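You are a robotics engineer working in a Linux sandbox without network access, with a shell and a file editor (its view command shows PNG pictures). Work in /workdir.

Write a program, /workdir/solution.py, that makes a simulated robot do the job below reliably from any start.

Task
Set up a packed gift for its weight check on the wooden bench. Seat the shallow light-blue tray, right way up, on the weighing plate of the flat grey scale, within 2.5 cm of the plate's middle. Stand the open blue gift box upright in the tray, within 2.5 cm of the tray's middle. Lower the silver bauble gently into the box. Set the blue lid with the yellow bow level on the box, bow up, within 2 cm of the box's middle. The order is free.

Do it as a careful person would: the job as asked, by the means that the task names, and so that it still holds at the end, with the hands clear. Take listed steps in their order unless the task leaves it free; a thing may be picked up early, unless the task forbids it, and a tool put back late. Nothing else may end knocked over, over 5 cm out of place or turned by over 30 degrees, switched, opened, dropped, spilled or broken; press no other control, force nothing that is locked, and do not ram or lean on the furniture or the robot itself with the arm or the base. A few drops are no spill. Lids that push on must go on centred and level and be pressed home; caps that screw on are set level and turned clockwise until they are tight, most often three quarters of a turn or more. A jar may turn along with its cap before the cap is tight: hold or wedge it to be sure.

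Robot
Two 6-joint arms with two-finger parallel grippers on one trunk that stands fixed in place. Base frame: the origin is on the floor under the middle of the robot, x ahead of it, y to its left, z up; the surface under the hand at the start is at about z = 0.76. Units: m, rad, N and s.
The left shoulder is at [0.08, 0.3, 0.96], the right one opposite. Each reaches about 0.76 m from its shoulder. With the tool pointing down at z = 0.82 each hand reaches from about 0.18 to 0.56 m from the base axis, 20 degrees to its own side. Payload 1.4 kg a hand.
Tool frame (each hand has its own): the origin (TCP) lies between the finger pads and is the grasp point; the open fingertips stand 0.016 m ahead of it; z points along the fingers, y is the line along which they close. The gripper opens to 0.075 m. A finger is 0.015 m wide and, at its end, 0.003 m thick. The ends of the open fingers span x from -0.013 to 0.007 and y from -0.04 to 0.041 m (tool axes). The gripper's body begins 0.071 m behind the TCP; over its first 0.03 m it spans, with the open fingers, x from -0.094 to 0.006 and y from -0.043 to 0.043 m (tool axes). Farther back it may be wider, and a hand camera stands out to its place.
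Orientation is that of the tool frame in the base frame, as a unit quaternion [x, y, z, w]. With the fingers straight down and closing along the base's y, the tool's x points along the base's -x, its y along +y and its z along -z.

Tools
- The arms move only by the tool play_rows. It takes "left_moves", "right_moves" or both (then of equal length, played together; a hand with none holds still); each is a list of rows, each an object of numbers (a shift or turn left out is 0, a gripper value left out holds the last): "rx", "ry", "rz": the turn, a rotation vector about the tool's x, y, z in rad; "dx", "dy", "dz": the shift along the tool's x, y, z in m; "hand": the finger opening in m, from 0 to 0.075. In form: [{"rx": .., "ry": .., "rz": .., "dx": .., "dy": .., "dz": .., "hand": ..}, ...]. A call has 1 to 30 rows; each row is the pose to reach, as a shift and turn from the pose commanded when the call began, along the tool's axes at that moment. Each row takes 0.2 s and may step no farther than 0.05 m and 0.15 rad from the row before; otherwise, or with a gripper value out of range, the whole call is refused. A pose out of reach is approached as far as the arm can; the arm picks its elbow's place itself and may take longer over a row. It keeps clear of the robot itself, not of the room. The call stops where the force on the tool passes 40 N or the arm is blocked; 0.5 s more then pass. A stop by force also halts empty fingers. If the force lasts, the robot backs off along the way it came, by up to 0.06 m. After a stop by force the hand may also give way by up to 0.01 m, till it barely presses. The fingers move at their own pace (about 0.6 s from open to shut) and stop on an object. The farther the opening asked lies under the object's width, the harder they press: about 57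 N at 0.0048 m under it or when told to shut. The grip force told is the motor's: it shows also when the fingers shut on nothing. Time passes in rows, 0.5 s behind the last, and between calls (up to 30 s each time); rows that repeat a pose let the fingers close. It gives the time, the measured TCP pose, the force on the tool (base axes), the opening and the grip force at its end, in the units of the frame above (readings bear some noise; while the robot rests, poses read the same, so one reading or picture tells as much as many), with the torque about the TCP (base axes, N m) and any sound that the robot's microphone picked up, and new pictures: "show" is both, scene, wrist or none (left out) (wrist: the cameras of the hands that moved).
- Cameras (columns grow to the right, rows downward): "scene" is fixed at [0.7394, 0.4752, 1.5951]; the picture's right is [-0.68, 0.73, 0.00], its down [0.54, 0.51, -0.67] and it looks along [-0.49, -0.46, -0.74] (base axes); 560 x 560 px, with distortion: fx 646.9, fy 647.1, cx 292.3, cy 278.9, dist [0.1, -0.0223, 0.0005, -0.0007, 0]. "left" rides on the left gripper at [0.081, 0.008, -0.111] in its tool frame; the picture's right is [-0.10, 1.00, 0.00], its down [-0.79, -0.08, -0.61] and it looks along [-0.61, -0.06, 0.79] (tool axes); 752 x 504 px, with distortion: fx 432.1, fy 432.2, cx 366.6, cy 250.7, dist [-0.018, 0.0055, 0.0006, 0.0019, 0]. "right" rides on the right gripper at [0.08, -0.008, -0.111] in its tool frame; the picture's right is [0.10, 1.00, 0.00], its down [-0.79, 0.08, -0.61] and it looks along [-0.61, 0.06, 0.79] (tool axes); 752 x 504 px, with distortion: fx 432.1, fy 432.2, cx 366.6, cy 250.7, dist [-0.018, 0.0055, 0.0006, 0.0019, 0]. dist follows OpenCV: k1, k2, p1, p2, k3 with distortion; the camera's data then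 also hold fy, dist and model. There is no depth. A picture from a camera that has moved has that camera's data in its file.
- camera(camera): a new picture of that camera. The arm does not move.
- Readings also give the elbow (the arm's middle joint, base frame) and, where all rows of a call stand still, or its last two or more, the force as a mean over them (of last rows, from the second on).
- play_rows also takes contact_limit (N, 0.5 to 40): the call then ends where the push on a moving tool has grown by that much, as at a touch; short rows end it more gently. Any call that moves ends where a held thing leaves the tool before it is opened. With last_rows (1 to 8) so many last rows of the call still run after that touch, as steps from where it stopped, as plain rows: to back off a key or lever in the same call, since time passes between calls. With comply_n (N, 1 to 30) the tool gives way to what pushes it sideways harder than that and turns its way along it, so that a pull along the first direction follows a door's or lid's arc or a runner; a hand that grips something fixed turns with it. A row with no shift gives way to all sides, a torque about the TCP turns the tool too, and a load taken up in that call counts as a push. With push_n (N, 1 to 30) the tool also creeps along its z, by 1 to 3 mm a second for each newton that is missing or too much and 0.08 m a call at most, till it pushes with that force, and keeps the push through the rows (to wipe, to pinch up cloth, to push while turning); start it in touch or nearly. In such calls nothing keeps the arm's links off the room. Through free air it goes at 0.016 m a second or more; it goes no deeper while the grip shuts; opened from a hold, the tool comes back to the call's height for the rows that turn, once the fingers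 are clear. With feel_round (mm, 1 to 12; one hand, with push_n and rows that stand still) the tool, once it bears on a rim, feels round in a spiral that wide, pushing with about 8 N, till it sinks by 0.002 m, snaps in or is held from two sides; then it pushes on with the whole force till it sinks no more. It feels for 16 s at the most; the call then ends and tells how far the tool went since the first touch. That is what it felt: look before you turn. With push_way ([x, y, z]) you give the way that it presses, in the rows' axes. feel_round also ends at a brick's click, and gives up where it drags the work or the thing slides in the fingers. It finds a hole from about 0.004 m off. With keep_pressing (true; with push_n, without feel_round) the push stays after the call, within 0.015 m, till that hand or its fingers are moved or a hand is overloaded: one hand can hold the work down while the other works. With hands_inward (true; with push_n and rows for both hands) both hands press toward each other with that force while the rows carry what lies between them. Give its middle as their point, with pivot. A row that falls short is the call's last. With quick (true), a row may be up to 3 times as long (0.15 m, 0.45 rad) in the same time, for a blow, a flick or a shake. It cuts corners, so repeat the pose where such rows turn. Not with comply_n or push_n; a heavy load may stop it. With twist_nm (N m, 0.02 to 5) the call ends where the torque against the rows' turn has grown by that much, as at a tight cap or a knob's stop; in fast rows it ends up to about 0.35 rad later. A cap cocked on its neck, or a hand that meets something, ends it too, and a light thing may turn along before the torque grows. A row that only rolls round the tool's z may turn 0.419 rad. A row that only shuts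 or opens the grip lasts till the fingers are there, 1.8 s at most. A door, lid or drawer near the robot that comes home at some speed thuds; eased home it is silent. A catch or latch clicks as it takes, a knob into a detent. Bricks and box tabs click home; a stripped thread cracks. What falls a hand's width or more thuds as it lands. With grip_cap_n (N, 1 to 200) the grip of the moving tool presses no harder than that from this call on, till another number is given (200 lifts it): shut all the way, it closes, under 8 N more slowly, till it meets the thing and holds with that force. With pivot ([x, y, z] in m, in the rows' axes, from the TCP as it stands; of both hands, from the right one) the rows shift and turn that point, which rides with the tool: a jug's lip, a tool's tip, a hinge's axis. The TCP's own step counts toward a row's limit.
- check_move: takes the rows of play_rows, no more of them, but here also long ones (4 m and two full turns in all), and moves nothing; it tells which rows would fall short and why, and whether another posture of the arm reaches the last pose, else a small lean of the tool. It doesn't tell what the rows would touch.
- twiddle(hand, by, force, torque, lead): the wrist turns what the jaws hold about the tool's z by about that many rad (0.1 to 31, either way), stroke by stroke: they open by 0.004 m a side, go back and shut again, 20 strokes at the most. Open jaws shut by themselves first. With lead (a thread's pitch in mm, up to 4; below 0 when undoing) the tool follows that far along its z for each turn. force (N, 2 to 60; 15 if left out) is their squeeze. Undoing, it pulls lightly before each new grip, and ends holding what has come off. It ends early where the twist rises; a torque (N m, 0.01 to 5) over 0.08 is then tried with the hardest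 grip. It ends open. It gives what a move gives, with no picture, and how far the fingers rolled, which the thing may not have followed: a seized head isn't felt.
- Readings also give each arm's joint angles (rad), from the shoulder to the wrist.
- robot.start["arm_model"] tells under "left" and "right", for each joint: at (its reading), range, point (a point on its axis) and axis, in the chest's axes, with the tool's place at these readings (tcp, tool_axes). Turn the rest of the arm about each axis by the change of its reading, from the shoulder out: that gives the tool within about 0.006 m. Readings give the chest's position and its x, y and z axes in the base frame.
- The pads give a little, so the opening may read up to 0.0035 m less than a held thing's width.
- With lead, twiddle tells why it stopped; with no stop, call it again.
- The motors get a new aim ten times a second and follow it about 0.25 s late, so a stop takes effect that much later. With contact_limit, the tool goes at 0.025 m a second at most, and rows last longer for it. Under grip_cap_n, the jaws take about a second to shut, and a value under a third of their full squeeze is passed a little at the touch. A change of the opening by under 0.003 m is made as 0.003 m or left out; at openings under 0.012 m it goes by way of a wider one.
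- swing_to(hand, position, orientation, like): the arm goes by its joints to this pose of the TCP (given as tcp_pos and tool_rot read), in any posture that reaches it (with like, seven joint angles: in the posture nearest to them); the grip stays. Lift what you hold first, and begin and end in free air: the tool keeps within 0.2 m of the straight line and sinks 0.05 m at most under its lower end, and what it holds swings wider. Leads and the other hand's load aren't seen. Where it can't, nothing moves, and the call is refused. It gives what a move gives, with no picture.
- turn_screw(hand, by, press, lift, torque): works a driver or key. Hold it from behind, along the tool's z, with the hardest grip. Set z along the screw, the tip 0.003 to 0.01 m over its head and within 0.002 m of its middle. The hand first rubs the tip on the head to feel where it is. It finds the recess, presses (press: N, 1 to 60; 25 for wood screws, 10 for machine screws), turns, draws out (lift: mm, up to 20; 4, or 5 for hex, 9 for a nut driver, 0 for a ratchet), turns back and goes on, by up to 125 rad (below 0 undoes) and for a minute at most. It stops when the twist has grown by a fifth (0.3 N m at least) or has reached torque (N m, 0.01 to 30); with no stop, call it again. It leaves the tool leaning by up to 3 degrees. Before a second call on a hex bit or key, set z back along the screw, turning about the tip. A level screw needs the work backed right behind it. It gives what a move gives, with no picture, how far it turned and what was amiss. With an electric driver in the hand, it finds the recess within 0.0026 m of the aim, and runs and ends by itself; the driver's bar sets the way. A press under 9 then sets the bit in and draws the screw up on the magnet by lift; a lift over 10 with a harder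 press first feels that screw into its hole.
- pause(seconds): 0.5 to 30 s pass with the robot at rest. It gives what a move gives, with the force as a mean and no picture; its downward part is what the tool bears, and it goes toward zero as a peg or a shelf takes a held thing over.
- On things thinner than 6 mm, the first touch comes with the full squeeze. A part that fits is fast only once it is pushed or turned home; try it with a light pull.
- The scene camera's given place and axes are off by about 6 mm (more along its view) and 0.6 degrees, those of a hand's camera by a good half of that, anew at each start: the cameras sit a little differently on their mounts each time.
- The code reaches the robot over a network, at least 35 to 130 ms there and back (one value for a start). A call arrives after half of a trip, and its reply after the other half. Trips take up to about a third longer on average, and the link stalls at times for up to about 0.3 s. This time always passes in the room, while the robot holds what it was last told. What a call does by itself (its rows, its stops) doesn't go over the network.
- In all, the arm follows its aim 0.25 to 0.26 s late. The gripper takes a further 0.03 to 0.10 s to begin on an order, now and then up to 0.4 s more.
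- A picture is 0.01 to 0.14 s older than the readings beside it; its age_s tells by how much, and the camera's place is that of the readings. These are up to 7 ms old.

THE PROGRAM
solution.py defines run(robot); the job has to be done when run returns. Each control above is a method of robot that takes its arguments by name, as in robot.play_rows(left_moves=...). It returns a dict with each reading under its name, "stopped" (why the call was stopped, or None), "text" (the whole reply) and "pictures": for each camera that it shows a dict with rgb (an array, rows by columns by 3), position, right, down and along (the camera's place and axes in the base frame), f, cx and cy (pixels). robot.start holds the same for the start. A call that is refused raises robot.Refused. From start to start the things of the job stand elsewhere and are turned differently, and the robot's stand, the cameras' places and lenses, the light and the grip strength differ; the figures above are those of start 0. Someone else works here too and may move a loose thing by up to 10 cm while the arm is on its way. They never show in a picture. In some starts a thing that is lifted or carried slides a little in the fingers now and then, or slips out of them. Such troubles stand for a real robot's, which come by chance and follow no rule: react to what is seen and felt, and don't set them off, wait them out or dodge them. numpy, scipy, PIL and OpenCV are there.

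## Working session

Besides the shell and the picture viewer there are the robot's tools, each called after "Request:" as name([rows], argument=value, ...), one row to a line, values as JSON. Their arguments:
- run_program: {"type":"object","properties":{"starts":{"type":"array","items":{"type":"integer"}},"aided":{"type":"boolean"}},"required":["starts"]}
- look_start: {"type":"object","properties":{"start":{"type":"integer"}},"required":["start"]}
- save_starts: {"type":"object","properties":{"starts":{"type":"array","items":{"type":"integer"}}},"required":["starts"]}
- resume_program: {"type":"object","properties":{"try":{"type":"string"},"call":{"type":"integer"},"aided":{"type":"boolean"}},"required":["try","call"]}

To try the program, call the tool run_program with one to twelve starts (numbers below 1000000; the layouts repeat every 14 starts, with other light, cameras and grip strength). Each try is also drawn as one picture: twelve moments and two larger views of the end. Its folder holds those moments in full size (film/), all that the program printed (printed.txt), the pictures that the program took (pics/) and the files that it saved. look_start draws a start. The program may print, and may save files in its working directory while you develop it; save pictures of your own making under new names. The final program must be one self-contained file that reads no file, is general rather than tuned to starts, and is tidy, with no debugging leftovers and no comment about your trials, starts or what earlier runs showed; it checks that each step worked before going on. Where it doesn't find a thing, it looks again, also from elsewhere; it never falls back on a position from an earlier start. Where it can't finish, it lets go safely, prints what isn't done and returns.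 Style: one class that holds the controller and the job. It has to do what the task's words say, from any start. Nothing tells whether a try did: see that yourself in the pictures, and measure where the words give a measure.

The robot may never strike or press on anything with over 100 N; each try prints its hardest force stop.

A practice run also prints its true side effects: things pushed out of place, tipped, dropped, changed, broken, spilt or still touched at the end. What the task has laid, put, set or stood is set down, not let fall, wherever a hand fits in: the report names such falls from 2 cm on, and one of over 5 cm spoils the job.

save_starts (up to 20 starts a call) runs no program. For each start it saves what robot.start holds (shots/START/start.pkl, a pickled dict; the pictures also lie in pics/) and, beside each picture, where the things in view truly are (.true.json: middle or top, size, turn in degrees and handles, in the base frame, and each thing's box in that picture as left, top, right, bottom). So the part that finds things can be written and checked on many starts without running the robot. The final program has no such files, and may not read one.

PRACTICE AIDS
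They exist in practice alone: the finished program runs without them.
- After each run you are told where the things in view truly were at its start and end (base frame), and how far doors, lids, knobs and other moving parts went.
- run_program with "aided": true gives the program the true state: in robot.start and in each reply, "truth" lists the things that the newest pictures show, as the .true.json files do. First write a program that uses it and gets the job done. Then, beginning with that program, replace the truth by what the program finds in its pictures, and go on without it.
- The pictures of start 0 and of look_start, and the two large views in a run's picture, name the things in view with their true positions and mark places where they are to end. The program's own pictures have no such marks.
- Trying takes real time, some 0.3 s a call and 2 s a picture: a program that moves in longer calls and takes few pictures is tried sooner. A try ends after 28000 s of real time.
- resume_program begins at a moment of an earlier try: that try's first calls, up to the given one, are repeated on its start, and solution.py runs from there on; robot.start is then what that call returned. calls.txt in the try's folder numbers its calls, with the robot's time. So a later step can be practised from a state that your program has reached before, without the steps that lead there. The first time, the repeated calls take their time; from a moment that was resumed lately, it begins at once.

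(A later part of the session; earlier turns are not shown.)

```bash
cd /workdir; cat src/d_core.py
```

```text
# ---------------------------------------------------------------- the controller and the job

# Standard deviations (m, rad) of what the readings and the cameras' data may be off by.
ARM_ERRORS = np.r_[[0.03] * 6, np.repeat([0.008, 0.04, 0.004, 0.02], 3)]
ARM_PLAY = np.repeat([0.0012, 0.006], 3)
SCENE_ERRORS, MOUNT_ERRORS = np.repeat([0.007, 0.011], 3), np.array([0.003, 0.003, 0.004, 0.006, 0.006, 0.006])
FIT_ERRORS = np.repeat([0.0003, 0.002], 3)
STANDING = np.array([0.02, 0.02, 0.0004, 0.002, 0.002, 0.2])

SHAKEN, PUSHED = np.repeat([0.001, 0.012], 3), np.array([0.003, 0.003, 0.001, 0.008, 0.008, 0.025])
LOOSE, ASTRAY = np.repeat([0.004, 0.05], 3), np.repeat([0.014, 0.16], 3)

SEARCH_ORDER = ("scale", "box", "tray", "lid", "bauble")
LOOKOUTS = ((0.62, 0.16), (0.55, -0.2), (0.4, 0.3), (0.36, -0.02), (0.62, -0.02), (0.35, -0.3))
PARK_HEIGHT, BACK, ROUNDS = BENCH_Z + 0.22, 0.04, 14

# How much a miss of the hand counts, along and about the base's axes.
MISS_WEIGHTS = np.array([1.0, 1.0, 0.6, 0.04, 0.04, 0.1])


def fellow(hand):
    return HANDS[hand == "left"]


def easing(steps):
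    """The shares of a move at its rows, slow toward the end, for a move that is so many full steps long."""
    count = 4 + int(2 * steps)
    share = np.linspace(0, 1, count + 1)[[0, *range(count + 1)], None]
    return share ** 2 * (6 - 8 * share + 3 * share ** 2)


def learn_drag(arm, ways, lag, travel):
    """A Kalman update of each joint's sag and friction from how far it stayed behind its aim."""
    arm.drag_spread[:, 0, 0] += JOINT_FRICTION ** 2 * (0.005 + 0.5 * min(travel, 0.5))
    slope = np.c_[np.ones(6), ways] * (np.abs(ways) > 0.99)[:, None]
    shared = np.einsum("jab,jb->ja", arm.drag_spread, slope)
    gain = shared / (np.sum(slope * shared, 1) + JOINT_JERK ** 2)[:, None]
    arm.drag += gain * (lag - np.sum(slope * arm.drag, 1))[:, None]
    arm.drag = np.clip(arm.drag, np.outer(JOINT_FRICTION, [-2.5, 0.3]), np.outer(JOINT_FRICTION, [2.5, 2]))
    arm.drag_spread -= gain[:, :, None] * shared[:, None, :]


def crowding(clearance):
    """A cost that grows as a hand comes near to things, and is infinite where it would touch them."""
    return np.where(clearance > 0.004, 2 * ramp(clearance, 0.025, 0.004) ** 2, np.inf)


class Trouble(Exception):
    """A step did not work out and has to be taken again."""


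class GiftJob:
    """Keeps one joint estimate of the arms' errors, the cameras and the things, and does the job with it."""

    def __init__(self, robot):
        self.robot, self.readings, self.views = robot, dict(robot.start), {}
        start = robot.start
        chest = pose(start["chest position"], np.transpose(start["chest axes"]))
        sizes = dict(left=24, right=24, scene=6, left_camera=6, right_camera=6, **dict.fromkeys(SHAPES, 6))
        self.slots = {name: slice(end - size, end) for (name, size), end in zip(sizes.items(), np.cumsum(list(sizes.values())))}
        self.spread = np.zeros((sum(sizes.values()),) * 2)
        self.frames, self.arms, self.vouched, self.placed, self.taken_from = {}, {}, set(), set(), None
        self.assume("scene", camera_pose(start["pictures"]["scene"]), SCENE_ERRORS)
        for hand in HANDS:
            arm = self.arms[hand] = make_arm(start["arm_model"][hand], chest)
            arm.aim = self.read_pose(hand)
            arm.joints = self.read_joints(hand)
            arm.errors, arm.mounted = np.zeros(24), False
            arm.drag, arm.drag_spread = np.c_[np.zeros(6), JOINT_FRICTION], np.eye(2) * (JOINT_FRICTION[:, None, None] * [1, 0.3]) ** 2
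            self.spread[self.slots[hand], self.slots[hand]] = np.diag(np.r_[ARM_ERRORS, ARM_PLAY] ** 2)
            self.assume(hand + "_camera", inverse(arm.aim) @ camera_pose(start["pictures"][hand]), MOUNT_ERRORS, hand)

    # ------------------------------------------------------------ the estimate

    def assume(self, name, T, deviations, parent=None):
        """Begins the estimate of a frame anew, at T in its parent's frame."""
        slot = self.slots[name]
        self.frames[name] = SimpleNamespace(pose=T, parent=parent)
        self.spread[slot], self.spread[:, slot] = 0, 0
        self.loosen(name, deviations)

    def loosen(self, name, deviations):
        """Allows for a thing having moved; a ball's turning is not followed."""
        slot = self.slots[name]
        self.spread[slot, slot] += np.diag(np.square(deviations) * np.repeat([1, 1e-6 if name == "bauble" else 1], 3))

    def attach(self, name, parent):
        """From now on a thing rides with this hand or thing, or with none."""
        T, slope = self.relation(parent, name) if parent else self.frame(name)
        change = np.eye(len(self.spread))
        change[self.slots[name]] = slope
        self.spread = change @ self.spread @ change.T
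        self.frames[name] = SimpleNamespace(pose=T, parent=parent)

    def frame(self, name):
        """Where a hand, camera or thing truly is, and how that depends on the estimate's unknowns."""
        slope = np.zeros((6, len(self.spread)))
        if name in HANDS:
            arm = self.arms[name]
            offsets, bend, shift, play = arm.errors.reshape(4, 6)
            T, jacobian, _ = arm_chain(arm, arm.joints + offsets)
            slope[:, self.slots[name]] = np.hstack([jacobian, in_axes_of(T), np.eye(6), np.eye(6)])
            return nudged(T @ nudged(np.eye(4), bend), shift + play), slope
        own = self.frames[name]
        parent, slope = self.frame(own.parent) if own.parent else (np.eye(4), slope)
        T = parent @ own.pose
        slope = lever(T[:3, 3] - parent[:3, 3]) @ slope
        slope[:, self.slots[name]] += in_axes_of(parent)
        return T, slope

    def where(self, name):
        return self.frame(name)[0]

    def relation(self, base, name):
        """The pose of one frame in another, and how that depends on the estimate's unknowns."""
        (B, base_slope), (T, slope) = self.frame(base), self.frame(name)
        return inverse(B) @ T, in_axes_of(B).T @ (slope - lever(T[:3, 3] - B[:3, 3]) @ base_slope)

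    def doubt(self, base, name):
        """The standard deviation of one frame's place in another, along the worst direction."""
        slope = self.relation(base, name)[1][:3]
        return np.sqrt(np.linalg.eigvalsh(slope @ self.spread @ slope.T)[-1])

    def things(self, *but):
        return {name: self.where(name) for name in SHAPES if name in self.frames and name not in but}

    def held_by(self, hand):
        return next((name for name in self.things() if self.frames[name].parent == hand), None)

    def innovation(self, camera, name, fit):
        """What a fit adds to the estimate: its error, that error's slope in the unknowns, its noise and its weight."""
        basis, sharpness = np.linalg.qr(fit.slope)
        guess, slope = self.relation(camera, name)
        slope, noise = sharpness @ slope, np.eye(6) + sharpness @ np.diag(FIT_ERRORS ** 2) @ sharpness.T
        error = basis.T @ fit.error - sharpness @ difference(guess, fit.pose)
        return error, slope, noise, np.linalg.inv(slope @ self.spread @ slope.T + noise)

    def absorb(self, camera, name, fit):
        """An iterated Kalman update with an edge fit."""
        total = np.zeros(len(self.spread))
        for _ in range(3):
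            error, slope, noise, weight = self.innovation(camera, name, fit)
            gain = self.spread @ slope.T @ weight
            step = gain @ (error + slope @ total) - total
            total += step
            for other, frame in self.frames.items():
                frame.pose = nudged(frame.pose, step[self.slots[other]])
            for hand, arm in self.arms.items():
                arm.errors += step[self.slots[hand]]
        keep = np.eye(len(total)) - gain @ slope
        self.spread = keep @ self.spread @ keep.T + gain @ noise @ gain.T

    def rest(self, name, base, height):
        """Takes in that a thing lies flat at this height on another."""
        T = self.relation(base, name)[0]
        self.absorb(base, name, SimpleNamespace(pose=flat_pose(*T[:2, 3], height, yaw_of(T)), error=np.zeros(6),
                                                slope=np.diag([0, 0, 1, 1, 1, 0] / STANDING)))

    def age_play(self, hand, way):
        """The play in an arm's joints is forgotten as the hand travels."""
        kept, play = np.exp(-way / 0.08), slice(self.slots[hand].stop - 6, self.slots[hand].stop)
        self.arms[hand].errors[-6:] *= kept
        self.spread[play] *= kept
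        self.spread[:, play] *= kept
        self.spread[play, play] += np.diag(ARM_PLAY ** 2) * (1 - kept ** 2)

    # ------------------------------------------------------------ looking

    def look(self, *cameras):
        for camera in cameras:
            self.take(camera, self.robot.camera(camera=camera)["pictures"][camera])

    def take(self, camera, picture):
        """Makes a picture the camera's current view and refines the estimate with all that it shows."""
        view = self.views[camera] = make_view(picture)
        view.camera, view.seen = camera + "_camera" * (camera in HANDS), {}
        if camera in HANDS and not self.arms[camera].mounted and self.gap(camera) > 0.072:
            guess, slope = self.relation(view.camera, camera)
            fit = fit_edges(view, finger_shape(OPEN), guess, guess, slope @ self.spread @ slope.T,
                            lambda points, outline: np.zeros_like(outline), (30, 20, 12, 6, 3))
            if fit is not None and fit.good.sum() > 0.8 * fit.edges.total:
                self.absorb(view.camera, camera, fit)
                self.arms[camera].mounted = True
        for hand in HANDS:
            T, _ = self.relation(view.camera, hand)
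            solids = gripper_solids(self.gap(hand))
            if hand != camera:
                solids += WRIST_SOLIDS + [apply(inverse(self.where(hand)), link) for link in arm_links(self.arms[hand])]
            cover(view, [apply(T, solid) for solid in solids])
        self.track([view], self.things())

    def others_in(self, view, name):
        back = inverse(self.where(view.camera))
        return {other: back @ T for other, T in self.things(name).items()}

    def best_fit(self, view, name):
        """The best edge fit of a thing about where it is taken to be."""
        guess, slope = self.relation(view.camera, name)
        if not project(view, apply(guess, SHAPES[name].spots[1]))[1].any():
            return None
        spread, others = 2 * slope @ self.spread @ slope.T + np.diag(2 * FIT_ERRORS) ** 2, self.others_in(view, name)
        fit = fit_thing(view, name, guess, guess, spread, others, 6)
        if convincing(fit) and fit.share > 0.85:
            return fit
        nearest = max(np.linalg.norm(guess[:3, 3]) - SHAPES[name].half.min(), 0.06)
        reach = np.clip(3 * np.sqrt(np.diag(spread) @ np.repeat([1, 0.005], 3) / 3) / nearest * view.focal[0], 8, 50)
        start, _ = climb_colours(view, name, guess, spread, others)
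        return max(fit, fit_thing(view, name, guess, guess, spread, others, reach),
                   fit_thing(view, name, start, guess, spread, others, max(8, reach / 2)), key=merit_of)

    def track(self, views, names):
        """Takes in the fits of these things, the best first. A weak fit counts only where it was to be expected."""
        pairs = [(view, name) for view in views for name in names if name not in view.seen]
        merits = [merit_of(self.best_fit(view, name)) for view, name in pairs] if len(pairs) > 1 else [0] * len(pairs)
        for view, name in (pairs[i] for i in np.argsort(merits)[::-1]):
            fit = self.best_fit(view, name)
            if not convincing(fit):
                continue
            error, _, _, weight = self.innovation(view.camera, name, fit)
            fit.surprise = error @ weight @ error
            if fit.strong and fit.surprise > 30:
                self.loosen(name, LOOSE)
            if fit.strong or fit.surprise < 20 and self.doubt(view.camera, name) < 0.007:
                self.absorb(view.camera, name, fit)
                view.seen[name] = fit
                if fit.strong and view.camera != "scene":
                    self.vouched.add(name)

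    def seen(self, name):
        return any(name in view.seen for view in self.views.values())

    def seek_near(self, name):
        """Seeks a thing in the current views about where it was, at any lean; says whether it was found."""
        spread = self.spread.copy()
        for deviations in (LOOSE, ASTRAY):
            self.loosen(name, deviations)
            self.track(self.views.values(), [name])
            if self.seen(name):
                return True
        self.spread = spread
        return False

    def seek(self, name):
        """Seeks a thing in the current views wherever it may stand upright; says whether it was found."""
        former, spread, others = self.frames.get(name), self.spread.copy(), self.things(name)
        radius = SHAPES[name].radius
        step = 0.01 if radius else 0.02
        places = np.array([(x, y, BENCH_Z) for x in np.arange(0.14, 0.88, step) for y in np.arange(-0.6, 0.6, step)])
        places = places[np.min([np.linalg.norm(places - arm.points[0], axis=1) for arm in self.arms.values()], axis=0) < 0.78]
        places[:, 2] = floor_at(name, others, places) + radius
        found = []
        for view in self.views.values():
            view.seen.pop(name, None)
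            camera, slope = self.frame(view.camera)

            def spread_at(place):
                moved, back = lever(place - camera[:3, 3]) @ slope, in_axes_of(camera).T
                return back @ (np.diag(0.6 * STANDING) ** 2 + moved @ self.spread @ moved.T) @ back.T

            found += seek_thing(view, name, camera, places, spread_at, self.others_in(view, name))
        merits = []
        for T in found:
            self.assume(name, T, STANDING)
            merits.append(sum(merit_of(self.best_fit(view, name)) for view in self.views.values()))
        if max(merits, default=0) > (45 if radius else 60):
            self.assume(name, found[np.argmax(merits)], STANDING)
            self.vouched.discard(name)
            self.track(self.views.values(), [name])
            return True
        self.spread = spread
        self.frames.pop(name, None)
        if former:
            self.frames[name] = former
        return False

    # ------------------------------------------------------------ moving

    def read_pose(self, hand):
        return pose(self.readings[hand + "_tcp_pos"], Rotation.from_quat(self.readings[hand + "_tool_rot"]).as_matrix())

    def read_joints(self, hand):
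        """The joint angles, sharpened by the readings of the tool's pose."""
        joints = np.array(self.readings[hand + "_joint angles"])[DRIVEN]
        T, jacobian, _ = arm_chain(self.arms[hand], joints)
        weight = np.repeat([8.0, 1.0], 3)
        return joints + np.linalg.lstsq(np.vstack([jacobian * weight[:, None], np.eye(6)]),
                                        np.r_[difference(self.read_pose(hand), T) * weight, np.zeros(6)], rcond=None)[0]

    def gap(self, hand):
        return self.readings[hand + "_finger_gap"]

    def play(self, hand, aims, gap=None, **options):
        """Plays one call of rows and takes in its readings; returns why it was stopped, if it was."""
        arm = self.arms[hand]
        steps = difference(inverse(arm.aim) @ aims, np.eye(4))
        rows = [dict(zip(("dx", "dy", "dz", "rx", "ry", "rz"), step.tolist())) for step in steps]
        if gap is not None:
            rows = [dict(row, hand=float(gap)) for row in rows]
        before = self.read_pose(hand)
        reply = self.robot.play_rows(**{hand + "_moves": rows}, **options)
        self.readings.update(reply)
        arm.aim = self.read_pose(hand) if reply["stopped"] else aims[-1]
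        arm.joints = self.read_joints(hand)
        self.age_play(hand, apart(before, self.read_pose(hand)))
        self.views.clear()
        return reply["stopped"]

    def joints_for(self, hand, goals, start=None):
        """The joint readings at which the fingers truly are at these poses, and how far each falls short."""
        arm = self.arms[hand]
        offsets, bend, shift, play = arm.errors.reshape(4, 6)
        joints, short = arm_solve(arm, nudged(goals, -shift - play) @ inverse(nudged(np.eye(4), bend)),
                                  arm.joints + offsets if start is None else start)
        return joints - offsets, short

    def glide(self, hand, goal, pace=0.03, gap=None, free=True):
        """Moves the fingers straight to a pose; `free` says that they meet nothing on the way."""
        begin = self.where(hand)
        change = difference(goal, begin)
        turning = np.abs(self.joints_for(hand, goal)[0] - self.arms[hand].joints).max()
        shares = easing(max(np.linalg.norm(change[:3]) / pace, np.linalg.norm(change[3:]) / 0.1, turning / min(5 * pace, 0.12)))
        self.follow(hand, self.joints_for(hand, nudged(begin, change * shares))[0], gap, free)

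    def follow(self, hand, path, gap=None, free=True):
        """Takes the joints along a path. Each is led by its sag and by the friction against its motion."""
        arm, first = self.arms[hand], self.arms[hand].joints
        scale = burden(arm, arm_chain(arm, path)[0])
        sag, friction = arm.drag.T
        ways = [np.clip(((arm_solve(arm, arm.aim, first)[0] - first) / scale[0] - sag) / friction, -1, 1)]
        for step in np.diff(path, axis=0):
            ways.append(np.clip(ways[-1] + step / 0.0004, -1, 1))
        ways = np.array([(ways[0] + ways[3]) / 2] + ways[3:] + 2 * ways[-1:]) * (np.ptp(path, axis=0) > 1e-6)
        led = path + scale * (sag + ways * friction)
        for aims in np.array_split(arm_chain(arm, led)[0], -(-len(led) // 30)):
            stopped = self.play(hand, aims, gap)
            if stopped:
                raise Trouble(f"the {hand} arm was stopped ({stopped})")
        if free:
            learn_drag(arm, ways[-1], (led[-1] - arm.joints) / scale[-1], np.abs(arm.joints - first).max())

    def miss(self, hand, goal, point):
        """How far a point that rides with the hand is from where the goal puts it, and how the joints change that."""
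        arm, T = self.arms[hand], self.where(hand)
        slope = lever(T[:3, :3] @ point) @ arm_chain(arm, arm.joints)[1]
        return MISS_WEIGHTS * difference(goal @ pose(point), T @ pose(point)), MISS_WEIGHTS[:, None] * slope

    def settle(self, hand, goal, tolerance, point=np.zeros(3), pace=0.012, tries=5):
        """Brings a point that rides with the hand to its goal. The shoulder sticks most, so it rests if it can."""
        for _ in range(tries):
            error, slope = self.miss(hand, goal, point)
            if np.linalg.norm(error) < tolerance:
                break
            step = np.insert(np.linalg.lstsq(np.delete(slope, 1, 1), error, rcond=None)[0], 1, 0)
            if np.linalg.norm(error - slope @ step) < 0.7 * tolerance and np.abs(step).max() < 0.06:
                self.follow(hand, self.arms[hand].joints + step * easing(np.abs(step).max() / 0.02))
            else:
                self.glide(hand, goal, pace)
        return np.linalg.norm(self.miss(hand, goal, point)[0])

    def set_fingers(self, hand, gap, rows=2, **options):
        return self.play(hand, np.tile(self.arms[hand].aim, (rows, 1, 1)), gap, **options)
```

```bash
cd /workdir; cat src/e_plan.py
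```

```text
    # ------------------------------------------------------------ planning

    def strain(self, hand, goals):
        """A cost for each pose that grows as a joint nears its end, and is infinite out of reach."""
        arm = self.arms[hand]
        joints, short = self.joints_for(hand, goals, arm.at)
        margin = np.minimum(joints - np.maximum(arm.limits[0], [-9, -9, 0.45, -9, 0.25, -9]), arm.limits[1] - joints).min(-1)
        return np.where((short < 5e-4) & (margin > 0.06), 0.06 / np.clip(margin, 0.06, 0.6) - 0.1, np.inf)

    def clearance(self, points, things, hand=None):
        """The least distance of each set of points from these things, and from the hand's fellow."""
        distances = [distance_to(name, T, points) for name, T in things.items()]
        if hand:
            distances.append(distance_to("hand", self.where(fellow(hand)), points) - 0.02)
        return np.min(distances + [np.full(points.shape[:-1], 1.0)], axis=(0, -1))

    def cost_along(self, hand, tools, things, gap):
        """The cost of each row of tool poses: of the worst strain in it, and of the least room among these things."""
        cost = np.zeros(len(tools))
        for column in tools.swapaxes(0, 1):
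            open_ = np.isfinite(cost)
            if open_.any():
                cost[open_] = np.maximum(cost[open_], self.strain(hand, column[open_]))
        points, open_ = hand_points(gap), np.isfinite(cost)
        placed = apply_each(tools[open_].reshape(-1, 4, 4), points)
        room = np.minimum(self.clearance(placed, things), placed[:, points[:, 2] < -0.03, 2].min(1) - BENCH_Z)
        cost[open_] += crowding(room.reshape(-1, tools.shape[1]).min(1))
        return 2 * cost

    def choose_way(self, name, hand, grips, costs):
        """The best of these grips (with their costs so far) and the best way to bring a thing onto its base with it."""
        base = self.where(BASES[name])
        homeward = apply(inverse(base), self.arms[hand].points[0])[:2]
        ways = ways_in(name, yaw_of(inverse(base) @ self.where(name)), homeward / np.linalg.norm(homeward))
        stages = np.array([[way.poses[0], nudged(way.poses[1], difference(*way.poses[:2]) / 2), *way.poses[-2:]] for way in ways])
        tools = base @ stages[:, None] @ grips[None, :, None]
        things = self.things(name, *[BASES[name]] * (name != "bauble"))
        total = self.cost_along(hand, tools.reshape(-1, *tools.shape[2:]), things, PARTING[name]).reshape(len(ways), -1)
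        total += costs + np.array([[way.cost] for way in ways])
        i, j = np.unravel_index(total.argmin(), total.shape)
        return SimpleNamespace(cost=total[i, j], hand=hand, grip=grips[j], way=ways[i])

    def choose_grip(self, name):
        """The best hand, grip and way for bringing a thing to its place."""
        grips, awkward = grips_on(name)
        tools = self.where(name) @ grips
        raised = shifted(tools, UP * RISE[name])
        tools = np.stack([tools, raised, raised @ pose((0, 0, -BACK))], 1)
        plans = []
        for hand in HANDS:
            costs = awkward + self.cost_along(hand, tools, self.things(name), OPENING[name])
            chosen = np.argsort(costs)[:np.isfinite(costs).sum()]
            if len(chosen):
                plans.append(self.choose_way(name, hand, grips[chosen], costs[chosen]))
        if not any(np.isfinite(plan.cost) for plan in plans):
            raise Trouble(f"no hand can bring the {name} to its place")
        return min(plans, key=lambda plan: plan.cost)

    def route(self, hand, goal, gap):
        """The lowest clear way to a pose: it runs sideways near the robot and reaches out along x."""
        start, load = self.where(hand), self.held_by(hand)
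        points = hand_points(max(gap, self.gap(hand)))
        if load:
            points = np.vstack([points, apply(self.frames[load].pose, thing_points(load))])
        things = self.things(load)
        near, far = sorted((start, goal), key=lambda T: T[0, 3])
        halfway = nudged(start, difference(goal, start) / 2)
        corner = np.array([near[0, 3], far[1, 3], halfway[2, 3]]) - halfway[:3, 3]
        room = min(0.018, *self.clearance(apply_each(np.array([start, goal]), points), things, hand) - 0.002)
        for bend in (1.0, 0.6, 0.0) if np.linalg.norm(corner) > 0.06 else (0.0,):
            for height in np.arange(min(start[2, 3], goal[2, 3]), BENCH_Z + 0.3, 0.012):
                stops = [shifted(T, UP * max(0, height - T[2, 3])) for T in (start, shifted(halfway, bend * corner), goal)]
                way = np.vstack([between(a, b) for a, b in zip(stops, stops[1:])])
                if not np.isfinite(self.strain(hand, way[1:])).all():
                    continue
                placed = apply_each(way, points)
                if self.clearance(placed, things, hand).min() > room and placed[..., 2].min() > BENCH_Z + 0.005:
                    return [stops[0], stops[1], stops[2], goal] if bend else [stops[0], stops[2], goal]
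        raise Trouble(f"the {hand} hand has no clear way")

    def travel(self, hand, goal, gap=None):
        for stop in self.route(hand, goal, gap or 0.0):
            if apart(stop, self.where(hand)) > 0.004:
                self.glide(hand, stop, gap=gap)

    def watch(self, hand, target):
        """Brings a free hand to where its camera has a good, slanting view of a point."""
        arm, mount = self.arms[hand], self.frames[hand + "_camera"].pose
        ahead = target - arm.points[0]
        sight = mount[:3, :3] @ [0, -0.27, 0.96]
        poses, costs = [], []
        for swing in np.radians([-30, -15, 0, 15, 30]):
            for tilt in np.radians([5, 15, 25, 35, 45]):
                for distance in (0.3, 0.34, 0.38, 0.43, 0.5):
                    axes = hand_axes(np.arctan2(ahead[1], ahead[0]) + swing, tilt)
                    poses.append(pose(target - axes @ (mount[:3, 3] + distance * sight), axes))
                    costs.append(4 * distance + abs(tilt - 0.35) + 0.6 * abs(swing))
        poses = np.array(poses)
        clear = self.clearance(apply_each(poses, hand_points(OPEN)), self.things(), hand)
        costs = costs + self.strain(hand, poses) + crowding(clear / 2.5)
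        if not np.isfinite(costs.min()):
            raise Trouble(f"the {hand} hand has no place to watch from")
        self.travel(hand, poses[costs.argmin()], OPEN)

    def park(self, hand):
        side = 1 if hand == "left" else -1
        self.travel(hand, pose((0.27, 0.27 * side, PARK_HEIGHT), hand_axes(-0.3 * side, 0.15)), OPEN)
```

```bash
cd /workdir; cat src/f_job.py; cat devtail.py
```

```text
    def withdraw(self, hand, rise):
        """Lifts a hand; where it cannot reach straight up, it leans back as it rises."""
        T = self.where(hand)
        outward = (T[:3, 3] - self.arms[hand].points[0]) * [1, 1, 0]
        outward /= np.linalg.norm(outward)
        goals = nudged(T, np.array([np.r_[UP * rise - outward * back, np.cross(outward, UP) * lean]
                                    for back, lean in ((0, 0), (0, 0.08), (0, 0.16), (0.01, 0.16), (0.03, 0.16))]))
        self.glide(hand, goals[np.argmin(np.minimum(self.strain(hand, goals), 9) + 0.5 * np.arange(len(goals)))], 0.015)

    # ------------------------------------------------------------ finding

    def find(self, name):
        """Seeks a thing in the current views and then from elsewhere, till a hand's camera has vouched for it."""
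        def found():
            return (self.seen(name) or name in self.frames and self.seek_near(name) or self.seek(name)) and name in self.vouched

        if found():
            return
        targets = [self.where(name)[:3, 3]] if name in self.frames else []
        for target in targets + [np.array([x, y, BENCH_Z]) for x, y in LOOKOUTS]:
            hand = HANDS[int(target[1] < 0)]
            self.park(fellow(hand))
            try:
                self.watch(hand, target)
            except Trouble:
                continue
            self.look(hand)
            if found():
                return
        raise Trouble(f"the {name} is nowhere to be seen")

    def confirm(self, names, *cameras):
        self.look(*cameras)
        for name in names:
            if not self.seen(name) and not self.seek_near(name):
                raise Trouble(f"the {name} is not where it was")

    def is_placed(self, name):
        T = self.relation(BASES[name], name)[0]
        return (np.abs(T[:3, 3] - SEATS[name]) < SLACK[name]).all() and (name == "bauble" or lean_of(T) < 0.04)

    def is_gone(self, name):
        """Whether the current views show something else where a thing should be."""
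        match = 0
        for view in self.views.values():
            T = self.relation(view.camera, name)[0]
            match += colour_match(view, name, T[None, :3, :3], T[None, :3, 3], self.others_in(view, name))[0][0]
        return match < -0.1

    def survey(self):
        """Clears the hands away, looks at everything and notes which things are in their places."""
        for hand in HANDS:
            self.park(hand)
        self.look("scene", *HANDS)
        built_on = {BASES[name] for name in self.placed} | self.placed
        lost = [name for name in SEARCH_ORDER if not self.seen(name) and (name not in built_on or self.is_gone(name))]
        for name in lost:
            _ = name in self.frames and self.seek_near(name) or self.seek(name)
        for name in [name for name in SEARCH_ORDER if name in lost and not self.seen(name) or name not in self.vouched]:
            self.find(name)
        self.placed = {name for name in BASES if self.is_placed(name)}

    # ------------------------------------------------------------ handling

    def holds(self, hand, name):
        least, most = GRIPPED[name]
        return least <= self.gap(hand) < most and self.readings[hand + "_grip_force"] > 4

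    def pick(self, name, hand, grip):
        def above(rise, back=0.0):
            return shifted(self.where(name) @ grip @ pose((0, 0, -back)), UP * rise)

        self.travel(hand, above(RISE[name], BACK), OPENING[name])
        self.confirm([name], hand)
        for rise, tolerance in ((RISE[name], 0.002), (0.0, 0.0013)):
            for _ in range(3):
                if not np.isfinite(self.strain(hand, above(rise)[None])[0]):
                    raise Trouble(f"the {hand} hand cannot get at the {name}")
                self.settle(hand, above(rise), tolerance)
                self.confirm([name], "scene", hand)
                if np.linalg.norm(self.miss(hand, above(rise), np.zeros(3))[0]) < 2 * tolerance:
                    break
            else:
                raise Trouble(f"the {hand} hand does not come to the {name}")
        self.taken_from = self.where(hand), self.where(name)
        self.set_fingers(hand, 0.0, 6, grip_cap_n=SQUEEZE[name])
        self.loosen(name, LOOSE)
        if not self.holds(hand, name):
            raise Trouble(f"the {hand} hand did not get hold of the {name}")
        self.attach(name, hand)
        self.glide(hand, shifted(self.where(hand), UP * 0.02), 0.012)
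        self.loosen(name, LOOSE)
        self.confirm([name], "scene", hand)

    def tool_for(self, name, place):
        """The hand's pose that has a held thing at this place in the frame of its base."""
        return self.where(BASES[name]) @ place @ inverse(self.frames[name].pose)

    def steer(self, name, hand, way, stage, cameras, tolerance):
        """Brings a held thing to a stage of its way, by what the cameras show of it and its base."""
        def aim():
            return self.tool_for(name, way.poses[stage]), apply(self.frames[name].pose, way.lead)

        for _ in range(4):
            goal, lead = aim()
            self.settle(hand, goal, tolerance, lead)
            self.loosen(name, SHAKEN)
            self.confirm([name, BASES[name]], *cameras)
            if np.linalg.norm(self.miss(hand, *aim())[0]) < 1.7 * tolerance:
                return
        raise Trouble(f"the {name} does not come over its place")

    def touch_down(self, hand, goal):
        """Lowers a held thing till it bears; at the goal it would just touch."""
        for depth in (0.002, 0.004, 0.006):
            self.glide(hand, shifted(goal, -UP * depth), 0.005, free=False)
            if self.where(hand)[2, 3] < goal[2, 3] + 0.001:
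                break

    def fit_in(self, name, hand, way, cameras):
        """Slides a leaning thing till its low side bears and brings it level; says whether it went in."""
        base = self.where(BASES[name])
        for place in way.poses[2:4]:
            self.glide(hand, base @ place @ inverse(self.frames[name].pose), 0.004, free=False)
        self.loosen(name, LOOSE / 2)
        for under in list(BASES)[:list(BASES).index(name)]:
            self.loosen(under, PUSHED)
        self.confirm([name, BASES[name]], *cameras)
        T = self.relation(BASES[name], name)[0]
        return (np.abs(T[:2, 3] - SEATS[name][:2]) < SLACK[name][:2]).all() and lean_of(T) < 0.04

    def release(self, name, hand):
        self.set_fingers(hand, PARTING[name], 3)
        self.attach(name, None)
        self.loosen(name, LOOSE)

    def bring(self, name):
        plan = self.choose_grip(name)
        hand, close_fit = plan.hand, name in ("box", "lid")
        self.pick(name, hand, plan.grip)
        plan = self.choose_way(name, hand, inverse(self.frames[name].pose)[None], 0.0)
        if not np.isfinite(plan.cost):
            raise Trouble(f"the {name} hangs so that it cannot be brought to its place")
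        way, cameras = plan.way, ("scene", fellow(hand) if close_fit else hand)
        self.travel(hand, self.tool_for(name, way.poses[0]))
        if close_fit:
            self.watch(fellow(hand), apply(self.where(BASES[name]), SEATS[name]))
        self.loosen(name, LOOSE / 2)
        self.confirm([name, BASES[name]], *cameras)
        for _ in range(3):
            self.steer(name, hand, way, 0, cameras, 0.002)
            self.steer(name, hand, way, 1, cameras, 0.0014 if close_fit else 0.002)
            if not close_fit or self.fit_in(name, hand, way, cameras):
                break
        else:
            raise Trouble(f"the {name} does not go in")
        self.touch_down(hand, self.tool_for(name, way.poses[-1]))
        hover = self.tool_for(name, way.poses[0])
        self.release(name, hand)
        if name == "bauble":
            self.glide(hand, hover, 0.015)
        else:
            self.withdraw(hand, RISE[name])
        self.confirm([name], *{*cameras, hand})
        if not self.is_placed(name):
            raise Trouble(f"the {name} is not seated")
        self.rest(name, BASES[name], SEATS[name][2])
        self.placed.add(name)

    def let_go(self, hand):
        """Puts back what a hand holds, and lifts the hand clear."""
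        name = self.held_by(hand)
        if name and self.holds(hand, name):
            tool, thing = self.taken_from
            lowest = apply(tool @ self.frames[name].pose, thing_points(name))[:, 2].min()
            goal = shifted(tool, UP * (apply(thing, thing_points(name))[:, 2].min() - lowest))
            self.park(fellow(hand))
            self.travel(hand, shifted(goal, UP * 0.015))
            self.touch_down(hand, goal)
        if name:
            self.release(name, hand)
        elif self.gap(hand) < min(OPENING.values()) - 0.002:
            self.set_fingers(hand, self.gap(hand) + 0.014, 3)
        if self.where(hand)[2, 3] < PARK_HEIGHT - 0.03:
            self.withdraw(hand, 0.04)

    # ------------------------------------------------------------ the job

    def say(self, text):
        print(text)

    def run(self):
        for camera, picture in self.robot.start["pictures"].items():
            self.take(camera, picture)
        for name in SEARCH_ORDER:
            self.seek(name)
        for _ in range(ROUNDS):
            try:
                self.survey()
                waiting = [name for name in BASES if name not in self.placed]
                if not waiting:
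                    break
                self.bring(waiting[0])
            except Trouble as trouble:
                self.say(f"Trying again: {trouble}.")
                for hand in HANDS:
                    self.let_go(hand)
        waiting = [name for name in BASES if name not in self.placed]
        self.say(f"Not in place: {', '.join(waiting)}." if waiting else "The gift is packed and stands on the scale.")


def run(robot):
    GiftJob(robot).run()

import pickle, time
np.set_printoptions(precision=1, suppress=True, linewidth=200)
NAMES={'weighing tray':'tray','gift box':'box','box lid':'lid','parcel scale':'scale','round bauble':'bauble'}
class Spy:
    def __init__(s,robot):
        s.r=robot;s.start=robot.start;s.Refused=robot.Refused;s.n=0;s.truth=robot.start.get('truth');s.log=[];s.pics=3
    def __getattr__(s,name):
        def f(**k):
            o=getattr(s.r,name)(**k);s.n+=1;s.pics+=len(o.get('pictures') or {})
            if o.get('truth'):s.truth=o['truth']
            s.log.append((name,k,{a:b for a,b in o.items() if a!='pictures'}))
            return o
        return f
def mmdeg(d):return np.r_[d[:3]*1000,np.degrees(d[3:])]
class DevJob(GiftJob):
    def __init__(s,robot):
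        s.f=open('dev.txt','w',buffering=1);super().__init__(Spy(robot));s.snaps=0
    def p(s,*a):print('#%d'%s.robot.n,*a,file=s.f)
    def say(s,t):s.p('SAY',t);print(t)
    def take(s,camera,picture):
        state=pickle.dumps((s.frames,s.arms,s.spread,s.readings and {k:v for k,v in s.readings.items() if k!='pictures'}))
        before=s.things()
        super().take(camera,picture);v=s.views[camera];out=''
        pickle.dump((camera,{k:(cv2.imencode('.png',x)[1] if k=='rgb' else x) for k,x in picture.items()},state),open('snap%03d.pkl'%s.robot.n if s.robot.n else 'snap000%s.pkl'%camera,'wb'))
        for n in before:
            if n in v.seen:f=v.seen[n];out+=' %s:%d/%d/%.2f/%.2f/s%.0f'%(n,f.count,f.against,f.share,f.hue,f.surprise)
            else:
                f=s.best_fit(v,n)
                if f is not None:out+=' (%s:%d/%d/%.2f/%.2f)'%(n,f.count,f.against,f.share,f.hue)
        s.p('look',camera,'pic',s.robot.pics-1,out)
    def truth(s,*names):
        for t in s.robot.truth or ():
            n=NAMES.get(t['name'])
            if n in names and 'centre' in t:
                e=''
                if n in s.frames:
                    T=s.where(n);e='est %s yaw %.1f lean %.1f'%(T[:3,3]*1000,np.degrees(yaw_of(T)),np.degrees(lean_of(T)))
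                s.p('   truth',n,t['centre'],t['foot_top_z'],t['yaw'],t['tilt'],e)
    def glide(s,hand,goal,*a,**k):
        d0=apart(goal,s.where(hand))
        try:super().glide(hand,goal,*a,**k)
        finally:s.p('glide',hand,'%.0f'%(d0*1000),'to',(goal[:3,3]*1000).round(),'err',mmdeg(difference(s.where(hand),goal)),'F',s.readings[hand+'_force'],'gap',s.gap(hand),s.readings['stopped'] or '')
    def set_fingers(s,hand,gap,*a,**k):
        r=super().set_fingers(hand,gap,*a,**k);s.p('fingers',hand,gap,k,'->',s.gap(hand),s.readings[hand+'_grip_force'],r or '');return r
    def choose_grip(s,name,*a,**k):
        p=super().choose_grip(name,*a,**k);T=s.where(name)@p.grip;P=s.where(BASES[name])@p.way.poses[-1];G=P@p.grip;hd=lambda T:np.degrees(np.arctan2(-T[0,1],T[1,1]))
        s.p('PLAN %s %s tilt %.0f hd %.0f>%.0f at %s c%.2f'%(name,p.hand,np.degrees(np.arccos(-T[2,2])),hd(T),hd(G),((G-P)[:2,3]*1000).round(),p.cost));s.grip=p.grip;return p
    def settle(s,hand,goal,tol,*a,**k):
        n=s.robot.n;r=super().settle(hand,goal,tol,*a,**k);s.p('settle %d calls miss %.1f'%(s.robot.n-n,r*1000));return r
    def confirm(s,names,*c):
        try:super().confirm(names,*c)
        finally:
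            n=names[0];s.truth(*names)
            if s.frames[n].parent:s.p('   in hand',mmdeg(difference(inverse(s.frames[n].pose),s.grip)))
            if len(names)>1 or s.is_placed(n):
                T=s.relation(BASES[n],n)[0];s.p('   rel',n,(T[:3,3]-SEATS[n])*1000,'yaw %.1f lean %.1f doubt %.1f'%(np.degrees(wrapped(yaw_of(T),np.pi/2)),np.degrees(lean_of(T)),1000*s.doubt(BASES[n],n)))
    def fit_in(s,*a):
        r=super().fit_in(*a);s.p('FIT_IN',a[0],r);return r
    def seek_near(s,name):
        r=super().seek_near(name);s.p('seek_near',name,r);return r
    def survey(s):
        s.p('SURVEY');super().survey();s.truth(*SHAPES);s.p('placed',s.placed)
    def seek(s,name,*a,**k):
        r=super().seek(name,*a,**k);s.p('seek',name,r,s.where(name)[:3,3]*1000 if r else '',[c for c,v in s.views.items() if name in v.seen]);return r
    def done(s):
        pickle.dump(s.robot.log,open('log.pkl','wb'))
def run(robot):
    j=DevJob(robot)
    try:j.run()
    except Exception:
        import traceback;j.p('CRASH',traceback.format_exc());print('CRASH')
    finally:j.done()
```

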